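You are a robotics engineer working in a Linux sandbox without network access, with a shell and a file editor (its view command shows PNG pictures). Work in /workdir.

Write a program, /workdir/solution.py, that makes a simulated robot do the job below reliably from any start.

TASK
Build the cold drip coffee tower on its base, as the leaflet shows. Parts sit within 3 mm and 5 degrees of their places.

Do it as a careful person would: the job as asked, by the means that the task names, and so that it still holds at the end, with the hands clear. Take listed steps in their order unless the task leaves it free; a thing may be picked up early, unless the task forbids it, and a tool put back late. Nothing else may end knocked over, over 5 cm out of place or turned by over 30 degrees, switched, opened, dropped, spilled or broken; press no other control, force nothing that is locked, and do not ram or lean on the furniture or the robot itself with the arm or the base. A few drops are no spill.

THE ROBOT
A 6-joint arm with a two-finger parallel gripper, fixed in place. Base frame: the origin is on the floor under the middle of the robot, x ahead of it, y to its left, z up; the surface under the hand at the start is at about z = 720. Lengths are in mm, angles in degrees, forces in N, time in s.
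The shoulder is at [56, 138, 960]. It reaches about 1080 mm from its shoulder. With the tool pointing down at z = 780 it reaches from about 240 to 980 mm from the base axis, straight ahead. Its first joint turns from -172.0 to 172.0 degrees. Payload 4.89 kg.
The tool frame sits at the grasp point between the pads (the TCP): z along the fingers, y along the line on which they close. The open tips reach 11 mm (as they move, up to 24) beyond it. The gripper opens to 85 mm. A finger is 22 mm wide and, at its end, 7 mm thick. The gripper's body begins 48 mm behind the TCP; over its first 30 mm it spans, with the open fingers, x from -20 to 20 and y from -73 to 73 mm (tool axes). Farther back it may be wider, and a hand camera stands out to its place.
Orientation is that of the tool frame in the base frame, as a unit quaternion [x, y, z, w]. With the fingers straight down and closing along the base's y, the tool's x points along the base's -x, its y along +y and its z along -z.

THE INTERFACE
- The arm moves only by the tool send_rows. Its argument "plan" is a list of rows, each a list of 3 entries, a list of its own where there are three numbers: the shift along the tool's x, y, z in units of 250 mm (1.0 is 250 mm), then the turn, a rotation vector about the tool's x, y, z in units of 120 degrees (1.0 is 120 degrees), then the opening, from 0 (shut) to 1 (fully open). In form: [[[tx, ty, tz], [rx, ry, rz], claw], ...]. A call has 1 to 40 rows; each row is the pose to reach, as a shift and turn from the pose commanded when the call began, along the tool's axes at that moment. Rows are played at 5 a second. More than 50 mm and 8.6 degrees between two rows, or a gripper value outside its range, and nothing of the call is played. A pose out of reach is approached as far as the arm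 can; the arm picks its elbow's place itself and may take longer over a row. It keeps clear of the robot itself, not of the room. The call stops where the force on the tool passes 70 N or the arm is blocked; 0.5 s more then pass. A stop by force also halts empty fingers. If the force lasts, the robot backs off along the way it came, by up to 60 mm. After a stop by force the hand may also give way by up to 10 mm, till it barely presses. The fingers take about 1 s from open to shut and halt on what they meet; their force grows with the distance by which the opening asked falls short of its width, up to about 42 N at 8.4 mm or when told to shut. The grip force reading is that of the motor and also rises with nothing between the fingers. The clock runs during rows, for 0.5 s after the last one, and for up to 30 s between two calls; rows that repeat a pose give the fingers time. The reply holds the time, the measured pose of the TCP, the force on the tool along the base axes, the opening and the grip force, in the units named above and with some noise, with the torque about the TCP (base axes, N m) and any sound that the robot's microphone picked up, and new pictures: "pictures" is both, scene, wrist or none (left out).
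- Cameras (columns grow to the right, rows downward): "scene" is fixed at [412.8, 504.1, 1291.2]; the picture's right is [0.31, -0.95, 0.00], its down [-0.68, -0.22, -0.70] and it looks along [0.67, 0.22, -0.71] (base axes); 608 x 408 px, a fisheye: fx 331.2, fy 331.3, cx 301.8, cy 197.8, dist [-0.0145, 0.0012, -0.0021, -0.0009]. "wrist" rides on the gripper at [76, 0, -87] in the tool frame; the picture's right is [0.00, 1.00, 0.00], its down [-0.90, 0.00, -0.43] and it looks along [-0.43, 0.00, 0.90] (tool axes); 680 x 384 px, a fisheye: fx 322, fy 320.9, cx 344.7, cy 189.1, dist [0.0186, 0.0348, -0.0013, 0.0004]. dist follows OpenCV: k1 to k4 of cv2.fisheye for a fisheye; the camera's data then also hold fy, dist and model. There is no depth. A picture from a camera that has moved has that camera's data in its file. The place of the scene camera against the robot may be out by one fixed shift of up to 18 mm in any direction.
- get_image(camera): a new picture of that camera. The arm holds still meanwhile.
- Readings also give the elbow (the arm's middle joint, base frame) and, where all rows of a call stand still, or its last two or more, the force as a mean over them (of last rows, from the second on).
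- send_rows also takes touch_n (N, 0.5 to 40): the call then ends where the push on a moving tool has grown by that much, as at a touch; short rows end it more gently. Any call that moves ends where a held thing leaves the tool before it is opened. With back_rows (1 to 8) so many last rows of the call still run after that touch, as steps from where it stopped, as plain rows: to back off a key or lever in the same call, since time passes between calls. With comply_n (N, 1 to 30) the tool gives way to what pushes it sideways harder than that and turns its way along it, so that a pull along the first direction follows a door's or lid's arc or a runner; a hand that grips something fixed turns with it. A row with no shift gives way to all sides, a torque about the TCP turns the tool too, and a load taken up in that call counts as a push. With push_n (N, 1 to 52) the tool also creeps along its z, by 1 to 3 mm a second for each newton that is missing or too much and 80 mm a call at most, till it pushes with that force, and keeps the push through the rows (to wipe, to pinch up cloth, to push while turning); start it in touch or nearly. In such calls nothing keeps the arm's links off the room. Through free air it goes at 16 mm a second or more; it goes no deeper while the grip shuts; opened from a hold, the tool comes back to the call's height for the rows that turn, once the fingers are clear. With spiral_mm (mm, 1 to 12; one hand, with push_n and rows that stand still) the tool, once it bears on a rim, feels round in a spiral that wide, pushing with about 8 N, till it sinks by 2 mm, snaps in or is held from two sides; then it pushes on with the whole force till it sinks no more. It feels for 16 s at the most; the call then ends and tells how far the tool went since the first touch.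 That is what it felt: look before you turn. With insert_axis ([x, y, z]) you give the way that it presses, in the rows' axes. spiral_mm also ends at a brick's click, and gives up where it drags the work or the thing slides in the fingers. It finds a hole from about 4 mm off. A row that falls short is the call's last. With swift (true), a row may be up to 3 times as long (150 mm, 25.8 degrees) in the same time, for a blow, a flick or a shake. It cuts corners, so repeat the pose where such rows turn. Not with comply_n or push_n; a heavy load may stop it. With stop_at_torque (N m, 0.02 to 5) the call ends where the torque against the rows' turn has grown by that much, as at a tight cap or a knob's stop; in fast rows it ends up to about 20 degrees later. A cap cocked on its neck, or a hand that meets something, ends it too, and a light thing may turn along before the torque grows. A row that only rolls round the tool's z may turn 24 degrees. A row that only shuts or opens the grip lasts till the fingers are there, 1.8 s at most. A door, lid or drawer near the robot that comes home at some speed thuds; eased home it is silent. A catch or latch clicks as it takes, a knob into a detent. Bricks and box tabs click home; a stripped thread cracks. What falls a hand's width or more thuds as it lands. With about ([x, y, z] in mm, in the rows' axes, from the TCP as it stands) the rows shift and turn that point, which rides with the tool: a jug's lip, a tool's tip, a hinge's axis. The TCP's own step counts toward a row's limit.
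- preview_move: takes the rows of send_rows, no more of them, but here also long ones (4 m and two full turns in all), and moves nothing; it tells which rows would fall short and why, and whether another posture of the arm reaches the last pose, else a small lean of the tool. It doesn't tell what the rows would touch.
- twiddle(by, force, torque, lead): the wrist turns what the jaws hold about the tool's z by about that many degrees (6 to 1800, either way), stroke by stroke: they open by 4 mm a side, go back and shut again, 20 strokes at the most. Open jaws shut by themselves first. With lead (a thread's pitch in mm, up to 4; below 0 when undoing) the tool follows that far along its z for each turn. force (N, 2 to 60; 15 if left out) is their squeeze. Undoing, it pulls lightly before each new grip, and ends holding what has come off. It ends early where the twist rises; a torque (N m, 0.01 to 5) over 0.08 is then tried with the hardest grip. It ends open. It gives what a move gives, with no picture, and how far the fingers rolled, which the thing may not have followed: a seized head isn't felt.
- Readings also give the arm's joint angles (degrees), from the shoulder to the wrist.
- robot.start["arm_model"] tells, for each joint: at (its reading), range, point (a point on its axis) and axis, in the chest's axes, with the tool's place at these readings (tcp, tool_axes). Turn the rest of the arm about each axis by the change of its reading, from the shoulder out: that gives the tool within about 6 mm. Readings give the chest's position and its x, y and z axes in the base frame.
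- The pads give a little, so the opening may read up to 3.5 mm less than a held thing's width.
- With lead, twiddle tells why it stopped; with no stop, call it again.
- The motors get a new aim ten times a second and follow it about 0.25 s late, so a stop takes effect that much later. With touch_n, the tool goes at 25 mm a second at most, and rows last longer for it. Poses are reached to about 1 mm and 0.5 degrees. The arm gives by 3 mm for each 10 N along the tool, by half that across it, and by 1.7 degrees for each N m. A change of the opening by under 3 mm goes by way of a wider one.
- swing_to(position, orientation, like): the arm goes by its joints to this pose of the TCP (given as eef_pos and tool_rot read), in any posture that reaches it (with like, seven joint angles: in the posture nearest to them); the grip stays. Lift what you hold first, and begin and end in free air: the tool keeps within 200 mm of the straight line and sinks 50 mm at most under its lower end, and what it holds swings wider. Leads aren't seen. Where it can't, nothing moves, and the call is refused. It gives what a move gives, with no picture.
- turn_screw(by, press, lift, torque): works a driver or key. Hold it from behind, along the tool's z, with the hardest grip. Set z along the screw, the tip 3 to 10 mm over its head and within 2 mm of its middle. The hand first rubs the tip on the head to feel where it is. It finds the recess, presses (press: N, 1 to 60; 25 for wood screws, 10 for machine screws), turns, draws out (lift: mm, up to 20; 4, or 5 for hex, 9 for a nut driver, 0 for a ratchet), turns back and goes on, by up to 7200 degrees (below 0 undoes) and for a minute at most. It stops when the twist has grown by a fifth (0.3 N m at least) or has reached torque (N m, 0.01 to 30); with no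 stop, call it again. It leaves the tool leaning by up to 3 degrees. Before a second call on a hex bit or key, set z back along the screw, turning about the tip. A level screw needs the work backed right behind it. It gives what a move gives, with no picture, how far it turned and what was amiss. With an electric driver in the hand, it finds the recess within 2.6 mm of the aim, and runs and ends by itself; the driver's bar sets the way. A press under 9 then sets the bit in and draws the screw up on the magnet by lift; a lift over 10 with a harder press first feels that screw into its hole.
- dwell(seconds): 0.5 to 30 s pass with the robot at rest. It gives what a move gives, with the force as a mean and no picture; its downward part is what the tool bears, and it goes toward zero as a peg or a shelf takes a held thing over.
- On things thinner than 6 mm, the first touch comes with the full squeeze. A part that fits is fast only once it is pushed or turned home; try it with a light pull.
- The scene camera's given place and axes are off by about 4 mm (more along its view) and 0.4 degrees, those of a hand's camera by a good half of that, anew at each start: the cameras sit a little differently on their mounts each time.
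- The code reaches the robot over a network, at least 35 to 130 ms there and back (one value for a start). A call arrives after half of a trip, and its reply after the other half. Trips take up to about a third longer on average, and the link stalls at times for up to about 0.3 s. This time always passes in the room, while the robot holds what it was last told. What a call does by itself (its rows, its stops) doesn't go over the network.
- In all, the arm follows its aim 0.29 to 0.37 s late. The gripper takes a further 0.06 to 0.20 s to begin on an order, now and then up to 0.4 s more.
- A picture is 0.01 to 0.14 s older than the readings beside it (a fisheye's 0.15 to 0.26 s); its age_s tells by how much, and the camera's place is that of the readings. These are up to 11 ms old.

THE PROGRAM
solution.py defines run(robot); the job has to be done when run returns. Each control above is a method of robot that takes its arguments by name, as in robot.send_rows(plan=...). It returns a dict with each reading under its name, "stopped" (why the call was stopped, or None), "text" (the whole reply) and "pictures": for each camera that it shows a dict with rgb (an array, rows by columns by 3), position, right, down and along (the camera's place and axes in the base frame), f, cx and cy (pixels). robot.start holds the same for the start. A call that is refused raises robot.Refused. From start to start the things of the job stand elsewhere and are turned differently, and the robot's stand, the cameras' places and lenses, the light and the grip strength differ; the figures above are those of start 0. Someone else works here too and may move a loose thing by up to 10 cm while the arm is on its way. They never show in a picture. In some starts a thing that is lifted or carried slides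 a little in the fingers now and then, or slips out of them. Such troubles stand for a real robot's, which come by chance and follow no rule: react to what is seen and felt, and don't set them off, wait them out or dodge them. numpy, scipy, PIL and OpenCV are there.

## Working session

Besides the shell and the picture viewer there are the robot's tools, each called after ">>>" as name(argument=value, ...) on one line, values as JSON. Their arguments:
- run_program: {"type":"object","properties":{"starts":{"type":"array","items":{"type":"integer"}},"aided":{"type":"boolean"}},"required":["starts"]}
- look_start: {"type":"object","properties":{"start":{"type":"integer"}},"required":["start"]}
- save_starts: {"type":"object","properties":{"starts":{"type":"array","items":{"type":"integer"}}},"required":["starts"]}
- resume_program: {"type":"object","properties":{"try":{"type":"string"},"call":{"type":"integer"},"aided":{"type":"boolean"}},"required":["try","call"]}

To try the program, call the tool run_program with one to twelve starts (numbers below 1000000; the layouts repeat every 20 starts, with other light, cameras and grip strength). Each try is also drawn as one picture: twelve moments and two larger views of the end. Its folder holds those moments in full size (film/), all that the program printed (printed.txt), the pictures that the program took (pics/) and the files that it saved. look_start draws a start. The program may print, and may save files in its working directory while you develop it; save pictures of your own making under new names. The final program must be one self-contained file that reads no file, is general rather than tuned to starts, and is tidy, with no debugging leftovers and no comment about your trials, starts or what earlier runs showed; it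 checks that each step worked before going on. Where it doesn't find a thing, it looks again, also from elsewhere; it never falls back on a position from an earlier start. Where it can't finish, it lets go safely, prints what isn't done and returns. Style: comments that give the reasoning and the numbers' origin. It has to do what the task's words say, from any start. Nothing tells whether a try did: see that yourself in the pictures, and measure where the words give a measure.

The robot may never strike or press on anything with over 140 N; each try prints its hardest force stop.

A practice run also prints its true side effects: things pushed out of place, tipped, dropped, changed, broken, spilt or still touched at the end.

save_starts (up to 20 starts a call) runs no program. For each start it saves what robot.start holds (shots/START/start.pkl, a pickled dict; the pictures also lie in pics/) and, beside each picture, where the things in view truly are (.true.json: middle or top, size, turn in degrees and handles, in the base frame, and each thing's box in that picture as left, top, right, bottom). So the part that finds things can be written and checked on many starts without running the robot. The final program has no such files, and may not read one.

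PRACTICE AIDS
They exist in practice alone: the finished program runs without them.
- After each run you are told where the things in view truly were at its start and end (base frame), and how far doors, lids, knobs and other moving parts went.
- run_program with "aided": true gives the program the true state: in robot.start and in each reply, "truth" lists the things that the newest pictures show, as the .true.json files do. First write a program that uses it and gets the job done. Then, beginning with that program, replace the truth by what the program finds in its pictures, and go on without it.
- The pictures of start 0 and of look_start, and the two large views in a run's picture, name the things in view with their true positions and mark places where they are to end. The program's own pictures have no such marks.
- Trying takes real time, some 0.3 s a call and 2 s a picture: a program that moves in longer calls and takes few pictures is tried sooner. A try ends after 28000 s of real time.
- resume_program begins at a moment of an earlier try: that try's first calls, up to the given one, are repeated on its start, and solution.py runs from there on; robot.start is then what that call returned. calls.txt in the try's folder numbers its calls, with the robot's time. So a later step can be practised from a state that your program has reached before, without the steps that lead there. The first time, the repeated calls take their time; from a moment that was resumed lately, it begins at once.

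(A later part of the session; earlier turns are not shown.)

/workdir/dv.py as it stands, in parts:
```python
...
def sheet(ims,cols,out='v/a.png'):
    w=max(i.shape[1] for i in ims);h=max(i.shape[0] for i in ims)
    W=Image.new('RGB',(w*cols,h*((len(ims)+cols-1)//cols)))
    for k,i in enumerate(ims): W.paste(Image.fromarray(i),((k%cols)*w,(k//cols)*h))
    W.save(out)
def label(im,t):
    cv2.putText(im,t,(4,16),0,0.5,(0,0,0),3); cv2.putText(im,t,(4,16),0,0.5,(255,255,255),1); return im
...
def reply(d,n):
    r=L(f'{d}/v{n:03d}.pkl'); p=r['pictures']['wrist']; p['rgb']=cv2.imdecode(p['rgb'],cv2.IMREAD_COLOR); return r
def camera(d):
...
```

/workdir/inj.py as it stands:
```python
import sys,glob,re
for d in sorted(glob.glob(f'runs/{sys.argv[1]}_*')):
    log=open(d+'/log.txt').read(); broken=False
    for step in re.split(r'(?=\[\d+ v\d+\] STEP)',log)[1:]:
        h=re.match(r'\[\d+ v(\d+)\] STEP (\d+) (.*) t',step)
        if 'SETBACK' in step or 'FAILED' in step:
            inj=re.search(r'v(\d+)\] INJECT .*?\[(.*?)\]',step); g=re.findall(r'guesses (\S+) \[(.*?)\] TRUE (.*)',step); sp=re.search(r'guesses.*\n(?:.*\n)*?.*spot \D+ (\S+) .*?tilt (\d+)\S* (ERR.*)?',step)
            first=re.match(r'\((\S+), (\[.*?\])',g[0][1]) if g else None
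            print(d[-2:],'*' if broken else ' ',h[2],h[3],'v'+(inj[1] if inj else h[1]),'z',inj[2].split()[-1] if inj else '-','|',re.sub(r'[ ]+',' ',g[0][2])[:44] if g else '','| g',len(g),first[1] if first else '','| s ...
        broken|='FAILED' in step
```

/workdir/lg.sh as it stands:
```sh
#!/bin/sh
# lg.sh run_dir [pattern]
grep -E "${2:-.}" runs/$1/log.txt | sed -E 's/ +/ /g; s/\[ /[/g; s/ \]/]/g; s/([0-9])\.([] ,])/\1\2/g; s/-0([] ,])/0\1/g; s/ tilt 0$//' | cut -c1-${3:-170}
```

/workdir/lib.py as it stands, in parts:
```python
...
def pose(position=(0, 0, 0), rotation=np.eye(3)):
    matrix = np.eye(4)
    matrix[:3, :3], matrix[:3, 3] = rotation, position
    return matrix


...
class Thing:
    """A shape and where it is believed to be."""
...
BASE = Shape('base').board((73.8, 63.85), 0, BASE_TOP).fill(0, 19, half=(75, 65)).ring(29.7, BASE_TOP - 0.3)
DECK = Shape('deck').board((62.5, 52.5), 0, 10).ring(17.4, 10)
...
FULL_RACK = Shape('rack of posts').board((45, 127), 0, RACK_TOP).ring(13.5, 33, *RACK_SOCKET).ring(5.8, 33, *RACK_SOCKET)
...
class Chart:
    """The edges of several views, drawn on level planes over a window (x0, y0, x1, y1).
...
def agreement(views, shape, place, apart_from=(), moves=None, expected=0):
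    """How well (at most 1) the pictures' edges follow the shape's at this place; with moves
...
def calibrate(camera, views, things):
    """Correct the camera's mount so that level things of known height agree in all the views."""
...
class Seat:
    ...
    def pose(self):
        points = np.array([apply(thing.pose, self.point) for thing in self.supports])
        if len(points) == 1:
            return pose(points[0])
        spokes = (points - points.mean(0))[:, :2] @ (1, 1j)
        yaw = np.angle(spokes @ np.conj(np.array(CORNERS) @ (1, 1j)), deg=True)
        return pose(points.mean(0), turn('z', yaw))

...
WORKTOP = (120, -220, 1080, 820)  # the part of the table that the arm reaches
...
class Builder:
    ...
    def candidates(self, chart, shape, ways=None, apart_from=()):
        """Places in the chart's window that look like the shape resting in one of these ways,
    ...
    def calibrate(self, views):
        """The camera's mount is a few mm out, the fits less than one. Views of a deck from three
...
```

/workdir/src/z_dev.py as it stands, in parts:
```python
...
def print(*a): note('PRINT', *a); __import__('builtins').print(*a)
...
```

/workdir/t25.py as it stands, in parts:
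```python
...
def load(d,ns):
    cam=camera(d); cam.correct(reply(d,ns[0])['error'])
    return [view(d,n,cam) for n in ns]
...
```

```bash
cd /workdir; ./lg.sh 017_start85 . 200 | head -30; python3 - <<'E'
from dv import *
d='runs/017_start85'
sheet([label(cv2.resize(reply(d,n)['pictures']['wrist']['rgb'],None,fx=.66,fy=.66,interpolation=cv2.INTER_AREA),str(n)) for n in range(1,10)],3)
E
```

```text
[22 v7] kit [27.2 44.8 32 31.9]
[43 v14] kit [23.7 38.5 36.1 34.8]
[64 v21] kit [29.7 41.2 38.5 29.7]
[64 v21] PRINT Stopped: the base, the decks and the rack were not all found. Not fitted: catch glass, cork ring, pale post, pale post, pale post, pale post, lower deck, coffee chamber, drip spreader, 
[65 v21] END cpu 59.58
```

View /workdir/v/a.png

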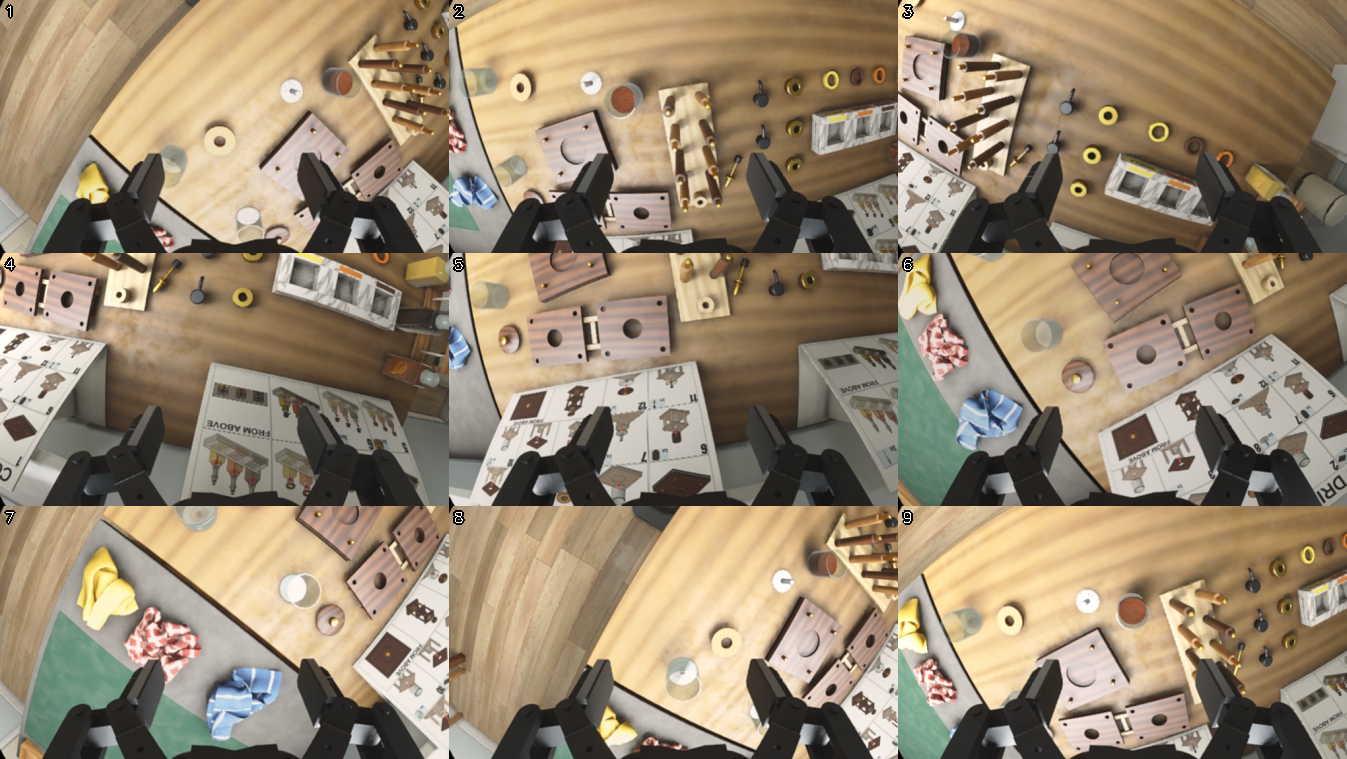

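```bash
cd /workdir && for d in runs/01[3467]_*; do echo -n "${d: -2}: "; grep -hE '\] (kit|calib) ' $d/log.txt | head -3 | sed -E 's/\[[0-9]+ v[0-9]+\] //; s/ +/ /g' | tr '\n' ' '; echo; done; cat > t42.py <<'E'
from t28 import *
d='runs/017_start85'; V=load(d,range(1,8)); b=object.__new__(Builder); b.table=720.; cam=V[0].camera
chart=Chart(V,WORKTOP,2,130)
th=[]
for shape,c in ((BASE,1),(FULL_RACK,1),(DECK,2)):
    f=b.candidates(chart,shape); print(shape.name,[(round(float(s),2),p[:2,3].round().tolist()) for s,p in f[:4]]); th+=[Thing(shape,p) for s,p in f[:c]]
calibrate(cam,V,[th[0],th[2],th[3]]); print(cam.error,[(round(agreement(V,t.shape,t.pose),2),t.pose[:2,3].round(1)) for t in th])
E
python3 t42.py
```

```text
60: kit [58. 70.9 85.6 85.4] calib [ 0.5 2.1 -1.1 0. -0.1 -0. ] 0.76 kit [63.5 73.9 88.1 87.1] 
61: kit [39.6 51. 43.7 35.2] calib [ 2.6 0.5 -5. -0. -0.2 -0.1] 0.76 kit [62.9 68.8 87.7 86.3] 
62: kit [59.8 71.4 84. 81.3] calib [ 1. -1. -0.7 -0.2 -0.1 -0.1] 0.75 kit [64.5 74.1 87.6 86.6] 
63: kit [38. 51.7 58.5 53. ] calib [ 2.3 -0.9 -4.6 -0.2 0. 0.1] 0.74 kit [63. 67.6 88.9 85.5] 
64: kit [52.3 61.9 78.2 75.1] calib [-0.1 1.5 -3. -0. -0.1 0.1] 0.74 kit [59.8 68.5 87.4 84. ] 
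65: kit [50.5 56.9 70.4 69.9] calib [-0.5 -2.5 1.2 -0.1 -0.3 -0.2] 0.75 kit [57.8 65.4 87. 83.3] 
66: kit [67.9 71.5 84.7 82.1] calib [ 1.3 1.1 2.6 -0. -0.2 -0.3] 0.73 kit [67.4 74.2 89. 88.3] 
67: kit [55.8 67.4 74.1 73.1] calib [-0.3 0.1 2.7 -0. -0.1 -0.1] 0.74 kit [61.5 68.4 87.3 86.1] 
68: kit [44.6 56.3 59.2 55.1] calib [ 1. 0. -4.3 -0.2 -0.4 0.1] 0.72 kit [62.4 69.7 85.6 82. ] 
69: kit [54.3 67. 79.2 76.4] calib [-1.2 0.9 -2. -0.2 -0. 0. ] 0.76 kit [63.7 73.4 88.4 86.6] 
70: kit [41.6 53.5 57.8 54.3] calib [-2.6 1.1 2.3 -0.1 -0.1 0.1] 0.79 kit [63.5 70.1 88.5 88.2] 
71: kit [55.7 66.9 82.7 76.3] calib [-0. 1.5 -2.1 0.2 -0.2 0.1] 0.76 kit [61.7 70.7 86.7 86.5] 
72: kit [42.8 48.5 42.2 41.4] calib [ 3.1 -1.7 -5.3 -0.1 0.1 -0.1] 0.75 kit [61.3 69.4 88.9 83.9] 
73: kit [56.9 63.8 79.5 76.8] calib [ 1.3 0.4 -1.8 -0.1 -0.1 -0.3] 0.76 kit [64.5 65.2 87.8 85.5] 
74: kit [50.3 61.6 74.5 67.3] calib [-0.2 1.4 -3.1 -0.2 -0.1 -0.2] 0.78 kit [62.2 72.2 86.1 83.3] 
75: kit [49.3 56.8 61.2 59.3] calib [ 0.9 1.3 -2.1 -0.4 -0. -0.1] 0.78 kit [61.6 71.7 86.9 86.8] 
76: kit [61.9 66.4 82.1 81.1] calib [-0.8 2. -0.9 -0.1 0. -0.3] 0.79 kit [64.2 68.1 86.2 85.5] 
77: kit [49.4 59.1 70.1 66.3] calib [-1.3 -0.9 2.9 0. -0.3 0.1] 0.77 kit [62.5 71. 87.8 85.7] 
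78: kit [37.4 46. 51.3 46. ] calib [-1. 3.6 -7.3 -0. -0.2 0.1] 0.80 kit [63.6 72.5 88.5 85.3] 
79: kit [53.8 66.4 72.7 70.6] calib [ 1.2 -0.4 -3. -0.1 -0.2 0. ] 0.76 kit [66. 75.1 89.8 88.7] 
80: kit [47. 64.3 73.7 64. ] calib [-1.7 -3.7 -2.6 0.1 -0.1 -0. ] 0.73 kit [63.1 72.9 85.4 84.5] 
81: kit [44.6 52.4 65.2 58.2] calib [ 0.2 -0.3 -4.4 -0.4 0. -0.1] 0.76 kit [59.4 68. 86.5 85.2] 
82: kit [46.8 57.7 69.2 67.3] calib [ 0.4 2.9 -2.3 -0.2 -0. -0.1] 0.74 kit [66.9 75.2 88.8 87. ] 
83: kit [66.4 70. 89. 86.3] calib [-0.5 -0.5 -0.1 -0.1 -0.1 -0.1] 0.77 kit [66.7 71.3 90.4 88.2] 
84: kit [46.7 59.5 62.6 60.8] calib [ 2.9 2. -2.3 -0.1 0. -0.2] 0.75 kit [64.9 73.2 89.2 86.6] 
85: kit [27.2 44.8 32. 31.9] kit [23.7 38.5 36.1 34.8] kit [29.7 41.2 38.5 29.7] 
86: kit [42.8 51.5 50.2 50.1] calib [-3.8 0.2 3.8 -0. -0.2 0. ] 0.75 kit [64.9 72.5 88.3 87.6] 
87: kit [60.8 68.7 85.6 85.1] calib [-2.6 -0.6 -1.5 -0.1 -0.1 -0.1] 0.75 kit [63.1 69.4 87.9 86.5] 
base [(0.27, [630.0, 160.0]), (0.2, [942.0, -80.0]), (0.19, [262.0, 571.0]), (0.17, [760.0, 222.0])]
rack of posts [(0.45, [493.0, 354.0]), (0.39, [455.0, 315.0]), (0.3, [417.0, 278.0]), (0.22, [529.0, 389.0])]
deck [(0.33, [671.0, 351.0]), (0.32, [212.0, 636.0]), (0.32, [272.0, 574.0]), (0.28, [771.0, 230.0])]
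[ 2.15 -2.   -7.67 -0.13  0.25  0.11] [(np.float64(0.62), array([633.2, 155.5])), (np.float64(0.47), array([493.5, 354.2])), (np.float64(0.86), array([671.8, 347.5])), (np.float64(0.29), array([211.5, 637. ]))]
```

```bash
cd /workdir && python3 inj.py 017 | cut -c1-175; ./lg.sh 017_start86 . 170 | grep -v PRINT | awk '/INJECT dark/{c++} c>=1' | grep -E 'INJECT|guesses|spot|SETBACK|take' | head -34
```

```text
82   0 catch glass v20 z 877.2 | [392.0, 280.0, 753.0] tilt 0 yaw -173.0 | g 1 0.62 | sp ('0.64', '0', '[ 0.3 -0.2 0. ]') | sb 1 
82   2 pale post v40 z 921.2 |  | g 0  | sp  | sb 1 
82   3 pale post v50 z 921.1 |  | g 0  | sp  | sb 1 
82   4 pale post v60 z 955.3 |  | g 0  | sp  | sb 1 
82   6 deck v76 z 847.3 | [617.0, 495.0, 737.0] tilt 0 yaw -46.0 | g 1 0.85 | sp ('0.85', '0', '[0.1 0.3 0. ]') | sb 1 
82   7 coffee chamber v90 z 893.3 | [295.0, 205.0, 758.0] tilt 0 yaw -101.0 | g 1 0.69 | sp ('0.65', '0', '[-0.3 0.5 0. ]') | sb 1 
82   8 drip spreader v104 z 991.3 | [594.0, 260.0, 740.0] tilt 0 yaw 89.0 | g 1 0.73 | sp ('0.77', '0', '[ 0.5 0.5 -0.4]') | sb 1 
82   9 dark post v118 z 944.4 | [527.0, 568.0, 738.0] tilt 90 yaw -70.0 | g 1 0.63 | sp ('0.64', '89', '[0.4 0.2 0.1] ') | sb 1 
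82   10 dark post v134 z 962.9 | [419.0, 384.0, 733.0] tilt 96 yaw 42.0 | g 1 0.49 | sp ('0.54', '96', '[-0.2 -0.3 -1.2] ') | sb 1 
82   11 dark post v158 z 829.7 | [527.0, 568.0, 738.0] tilt 90 yaw -70.0 [546 | g 10 0.64 | sp ('0.67', '89', '[0.3 0.4 0.1] ') | sb 13 FAILED
83   0 catch glass v20 z 883.9 | [710.0, -74.0, 753.0] tilt 0 yaw -159.0 | g 1 0.69 | sp ('0.72', '0', '[0. 0.3 0. ]') | sb 1 
83   2 pale post v40 z 908.6 | [626.0, 358.0, 732.0] tilt 97 yaw 60.0 | g 1 0.53 | sp ('0.49', '97', '[-0.5 0.1 -0.2] ') | sb 1 
83   3 pale post v56 z 913.3 |  | g 0  | sp  | sb 1 
83   5 pale post v70 z - |  | g 0  | sp  | sb 23 FAILED
84   0 catch glass v20 z 853.1 | [357.0, 349.0, 749.0] tilt 90 yaw -118.0 | g 1 0.63 | sp ('0.59', '90', '[-0.3 -0. -0.6] ') | sb 1 
84   1 cork ring v42 z 849.6 | [664.0, 173.0, 727.0] tilt 0 yaw -50.0 | g 1 0.9 | sp ('0.90', '0', '[0.2 0.3 0.4]') | sb 1 
84   3 pale post v65 z 894.4 |  | g 0  | sp  | sb 1 
84   4 pale post v75 z 990.7 | [381.0, 450.0, 738.0] tilt 90 yaw 26.0 | g 1 0.57 | sp ('0.53', '88', '[ 0.4 -0.7 -0.1] ') | sb 1 
84   5 pale post v91 z 893.9 | [386.0, 428.0, 737.0] tilt 104 yaw 35.0 | g 1 0.63 | sp ('0.65', '103', '[-0.1 0.3 -0. ] t') | sb 1 
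84   7 coffee chamber v117 z 936.4 | [582.0, 28.0, 746.0] tilt 90 yaw 172.0 | g 1 0.59 | sp ('0.60', '89', '[ 0.6 -0.1 0. ] ') | sb 1 
84   8 drip spreader v134 z 970.6 | [461.0, 378.0, 740.0] tilt 0 yaw -41.0 | g 1 0.76 | sp ('0.81', '0', '[ 0. 0. -0.4]') | sb 1 
84   9 dark post v148 z 930.9 |  | g 0  | sp  | sb 1 
84   10 dark post v158 z 982.7 | [428.0, 529.0, 738.0] tilt 90 yaw -147.0 | g 1 0.63 | sp ('0.72', '89', '[0.5 0.3 0.3] ') | sb 1 
84   11 dark post v174 z 961.5 | [393.0, 354.0, 729.0] tilt 90 yaw -133.0 | g 12 0.62 | sp ('0.65', '91', '[-0.1 -0.5 -0.9] ') | sb 13 FAILED
86   0 catch glass v20 z 884.5 | [650.0, 312.0, 753.0] tilt 0 yaw 96.0 | g 1 0.67 | sp ('0.69', '0', '[ 0.2 -0.1 0. ]') | sb 1 
86   4 pale post v52 z 970.7 |  | g 0  | sp  | sb 1 
86   5 pale post v62 z 957.3 | [402.0, 487.0, 738.0] tilt 90 yaw 9.0 | g 1 0.59 | sp ('0.55', '89', '[-2.5 -0.1 4.9] ') | sb 1 
86   7 coffee chamber v89 z 949.8 | [562.0, 128.0, 758.0] tilt 0 yaw 52.0 | g 1 0.7 | sp ('0.68', '0', '[ 0.3 -0. 0. ]') | sb 1 
86   8 drip spreader v103 z 843.6 | [587.0, 728.0, 740.0] tilt 0 yaw 146.0 | g 1 0.78 | sp ('0.82', '0', '[-0.1 0.4 -0.4]') | sb 1 
86   9 dark post v117 z 976.9 | [373.0, 443.0, 776.0] tilt 0 yaw -39.0 [447. | g 1 0.65 | sp ('0.73', '0', '[0.5 0.3 0.5]') | sb 1 
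86   10 dark post v142 z 969.8 | [448.0, 500.0, 785.0] tilt 23 yaw -52.0 [451 | g 2 0.76 | sp ('0.78', '22', '[-0.5 -0.4 -0. ] ') | sb 2 
86   11 dark post v158 z 933.5 | [516.0, 531.0, 737.0] tilt 101 yaw -146.0 | g 12 0.6 | sp ('0.59', '101', '[-0.2 0.1 0.1] t') | sb 13 FAILED
87   0 catch glass v20 z 882.1 | [700.0, 63.0, 753.0] tilt 0 yaw -15.0 | g 1 0.66 | sp ('0.70', '0', '[ 0.2 -0. 0. ]') | sb 1 
87   1 cork ring v34 z 841.4 | [739.0, 279.0, 727.0] tilt 0 yaw -157.0 | g 1 0.87 | sp ('0.86', '0', '[ 0.5 -0.4 0.4]') | sb 1 
87   2 pale post v48 z 911.3 | [364.0, 463.0, 786.0] tilt 16 yaw -38.0 | g 1 0.79 | sp ('0.80', '16', '[-0.2 -0.3 0.4] ') | sb 1 
87   3 pale post v64 z 955. | [334.0, 473.0, 739.0] tilt 90 yaw -60.0 | g 1 0.55 | sp ('0.60', '88', '[ 0.4 0.1 -0.5] ') | sb 1 
87   4 pale post v80 z 955.4 |  | g 0  | sp  | sb 1 
87   5 pale post v90 z 927.2 | [230.0, 483.0, 728.0] tilt 90 yaw 111.0 | g 2 0.4 | sp ('0.26', '5', '[ 4.8 -0.1 1.7]') | sb 3 
87   7 coffee chamber v136 z 883.7 | [483.0, 69.0, 746.0] tilt 90 yaw 19.0 | g 1 0.51 | sp ('0.56', '89', '[-0.4 0. 0.1] ') | sb 1 
87   9 dark post v159 z 931.6 | [336.0, 404.0, 786.0] tilt 18 yaw -49.0 | g 1 0.74 | sp ('0.78', '17', '[0. 0.3 0.6] ') | sb 1 
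87   10 dark post v175 z 962.1 | [305.0, 361.0, 786.0] tilt 0 yaw -59.0 | g 1 0.67 | sp ('0.77', '0', '[-0.3 0.3 0.5]') | sb 1 
87   11 dark post v191 z 955.5 | [269.0, 401.0, 786.0] tilt 0 yaw -59.0 | g 1 0.65 | sp ('0.76', '0', '[ 0.2 -0. 0.5]') | sb 1 
87   12 dark post v256 z 819.9 | [230.0, 483.0, 728.0] tilt 90 yaw 111.0 [472 | g 8 0.45 | sp ('0.51', '90', '[ 0.4 0.2 -0.3] ') | sb 17 FAILED
[503 v117] INJECT dark post [403.9 414.3 976.9] 30.90
[503 v117] SETBACK dark post it slipped out of the fingers
[519 v122] guesses None [(0.65, [374.0, 443.0, 776.0]), (0.41, [374.0, 444.0, 787.0]), (0.4, [376.0, 457.0, 779.0])] TRUE [373.0, 443.0, 776.0] tilt 0 yaw -39.0 [447.0, 5
[529 v125] spot dark post 0.73 [373.5 443.3 720] tilt 0.00 ERR [0.5 0.3 0.5]
[529 v125] take dark post [373.5 443.3 720] yaw,pitch [45 0] open 33 room 18.75
[532 v126] spot dark post 0.65 [373.7 443.6 720] tilt 0.00 ERR [0.7 0.6 0.5]
[554 v131] take dark post [435.5 515.6 730] yaw,pitch [45.8 0] open 33 room 27.92
[557 v132] SETBACK dark post it is not where it was
[573 v137] guesses None [(0.76, [448.0, 499.0, 787.0]), (0.76, [448.0, 499.0, 785.0]), (0.75, [448.0, 500.0, 785.0])] TRUE [448.0, 500.0, 785.0] tilt 23 yaw -52.0 [451.0,
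[583 v140] spot dark post 0.78 [433.9 516.8 732.9] tilt 22.77 ERR [-0.5 -0.4 0] tilt 23
[583 v140] take dark post [433.9 516.8 732.9] yaw,pitch [31.3 2.6] open 33 room 27.96
[595 v142] INJECT dark post [394.5 389.1 969.8] 30.80
[595 v142] SETBACK dark post it slipped out of the fingers
[612 v147] guesses None [(0.63, [364.0, 401.0, 729.0]), (0.63, [364.0, 401.0, 728.0]), (0.63, [364.0, 401.0, 728.0])] TRUE [364.0, 401.0, 729.0] tilt 90 yaw -58.0
[622 v150] spot dark post 0.71 [412.3 430.8 727.2] tilt 88.97 ERR [0.3 0 -0.7] tilt 90
[622 v150] take dark post [364.2 533.9 730] yaw,pitch [45.8 0] open 33 room 27.96
[649 v156] take dark post [453.6 587.1 730] yaw,pitch [45.8 0] open 33 room 21.92
[661 v158] INJECT dark post [471.2 557.7 933.5] 30.90
[661 v158] SETBACK dark post it slipped out of the fingers
[677 v163] guesses None [(0.6, [516.0, 531.0, 737.0]), (0.59, [515.0, 532.0, 731.0]), (0.59, [515.0, 532.0, 732.0])] TRUE [516.0, 531.0, 737.0] tilt 101 yaw -146.0
[687 v166] spot dark post 0.59 [491.4 580.9 748.1] tilt 101.25 ERR [-0.2 0.1 0.1] tilt 101
[687 v166] take dark post [412.3 430.8 727.2] yaw,pitch [31.8 -45] open 33 room 9.68
[690 v167] spot dark post 0.61 [325.8 377.4 730.7] tilt 90.87 ERR [10 6 0.8] tilt 90
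[690 v167] take dark post [325.8 377.4 730.7] yaw,pitch [31.5 45] open 33 room 14.84
[693 v168] spot dark post 0.54 [412.3 431 727.9] tilt 89.62 ERR [0.4 0.1 -0.7] tilt 90
[693 v168] take dark post [412.3 431 727.9] yaw,pitch [32 -45] open 33 room 10.36
[696 v169] spot dark post 0.59 [327.9 378.7 727.9] tilt 90.18 ERR [12 7.3 -1.2] tilt 90
[696 v169] take dark post [327.9 378.7 727.9] yaw,pitch [31.6 45] open 33 room 14.68
[699 v170] spot dark post 0.40 [412.5 430.7 725.2] tilt 88.00 ERR [0.4 0 -1.8] tilt 90
[699 v170] take dark post [412.5 430.7 725.2] yaw,pitch [31.7 -45] open 33 room 7.63
[702 v171] spot dark post 0.31 [331.6 381 723.2] tilt 88.95 ERR [15.7 9.6 -4.8] tilt 90
[702 v171] SETBACK dark post it is not where it was
[712 v174] guesses None [(0.64, [364.0, 401.0, 728.0]), (0.64, [364.0, 401.0, 728.0]), (0.64, [364.0, 401.0, 728.0])] TRUE [364.0, 401.0, 729.0] tilt 90 yaw -58.0
[722 v177] spot dark post 0.71 [412.3 430.9 728.5] tilt 89.84 ERR [0.2 0.2 -0.3] tilt 90
```

```bash
cd /workdir; ls; wc -l src/*; cat build.sh; cat t42.py
```

```text
__pycache__
ba.py
build.sh
det.py
dimfit.py
dims.py
dv.py
ed.py
fake.py
fake2.py
fakev.py
geo.py
inj.py
inject.sh
lg.sh
lib.py
lib0.py
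m2.py
maps.py
meas.py
mont.py
o0.txt
o1.txt
p1.py
p2.py
p3.py
p4.py
p5.py
p6.py
pics
resume.py
runs
shots
sol_old.py
solution.py
src
src_v1
src_v2
src_v3
src_v4
start0
stats.py
t1.py
t10.py
t11.py
t12.py
t13.py
t14.py
t15.py
t16.py
t17.py
t18.py
t19.py
t2.py
t20.py
t21.py
t22.py
t23.py
t24.py
t25.py
t26.py
t27.py
t28.py
t29.py
t3.py
t30.py
t31.py
t32.py
t33.py
t34.py
t35.py
t36.py
t37.py
t38.py
t39.py
t4.py
t40.py
t41.py
t42.py
t5.py
t6.py
t7.py
t8.py
t9.py
tr.py
v
   78 src/a_head.py
  184 src/b_parts.py
  359 src/c_vision.py
  183 src/d_arm.py
  873 src/e_task.py
  125 src/z_dev.py
 1802 total
#!/bin/sh
# dev: with logging; final: DEV lines stripped
cd /workdir
cat src/[a-y]_*.py | grep -v '# DEV$' > lib.py
if [ "$1" = final ]; then cp lib.py solution.py; else cat src/[a-z]_*.py > solution.py; fi
python3 -m py_compile solution.py
from t28 import *
d='runs/017_start85'; V=load(d,range(1,8)); b=object.__new__(Builder); b.table=720.; cam=V[0].camera
chart=Chart(V,WORKTOP,2,130)
th=[]
for shape,c in ((BASE,1),(FULL_RACK,1),(DECK,2)):
    f=b.candidates(chart,shape); print(shape.name,[(round(float(s),2),p[:2,3].round().tolist()) for s,p in f[:4]]); th+=[Thing(shape,p) for s,p in f[:c]]
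calibrate(cam,V,[th[0],th[2],th[3]]); print(cam.error,[(round(agreement(V,t.shape,t.pose),2),t.pose[:2,3].round(1)) for t in th])
```

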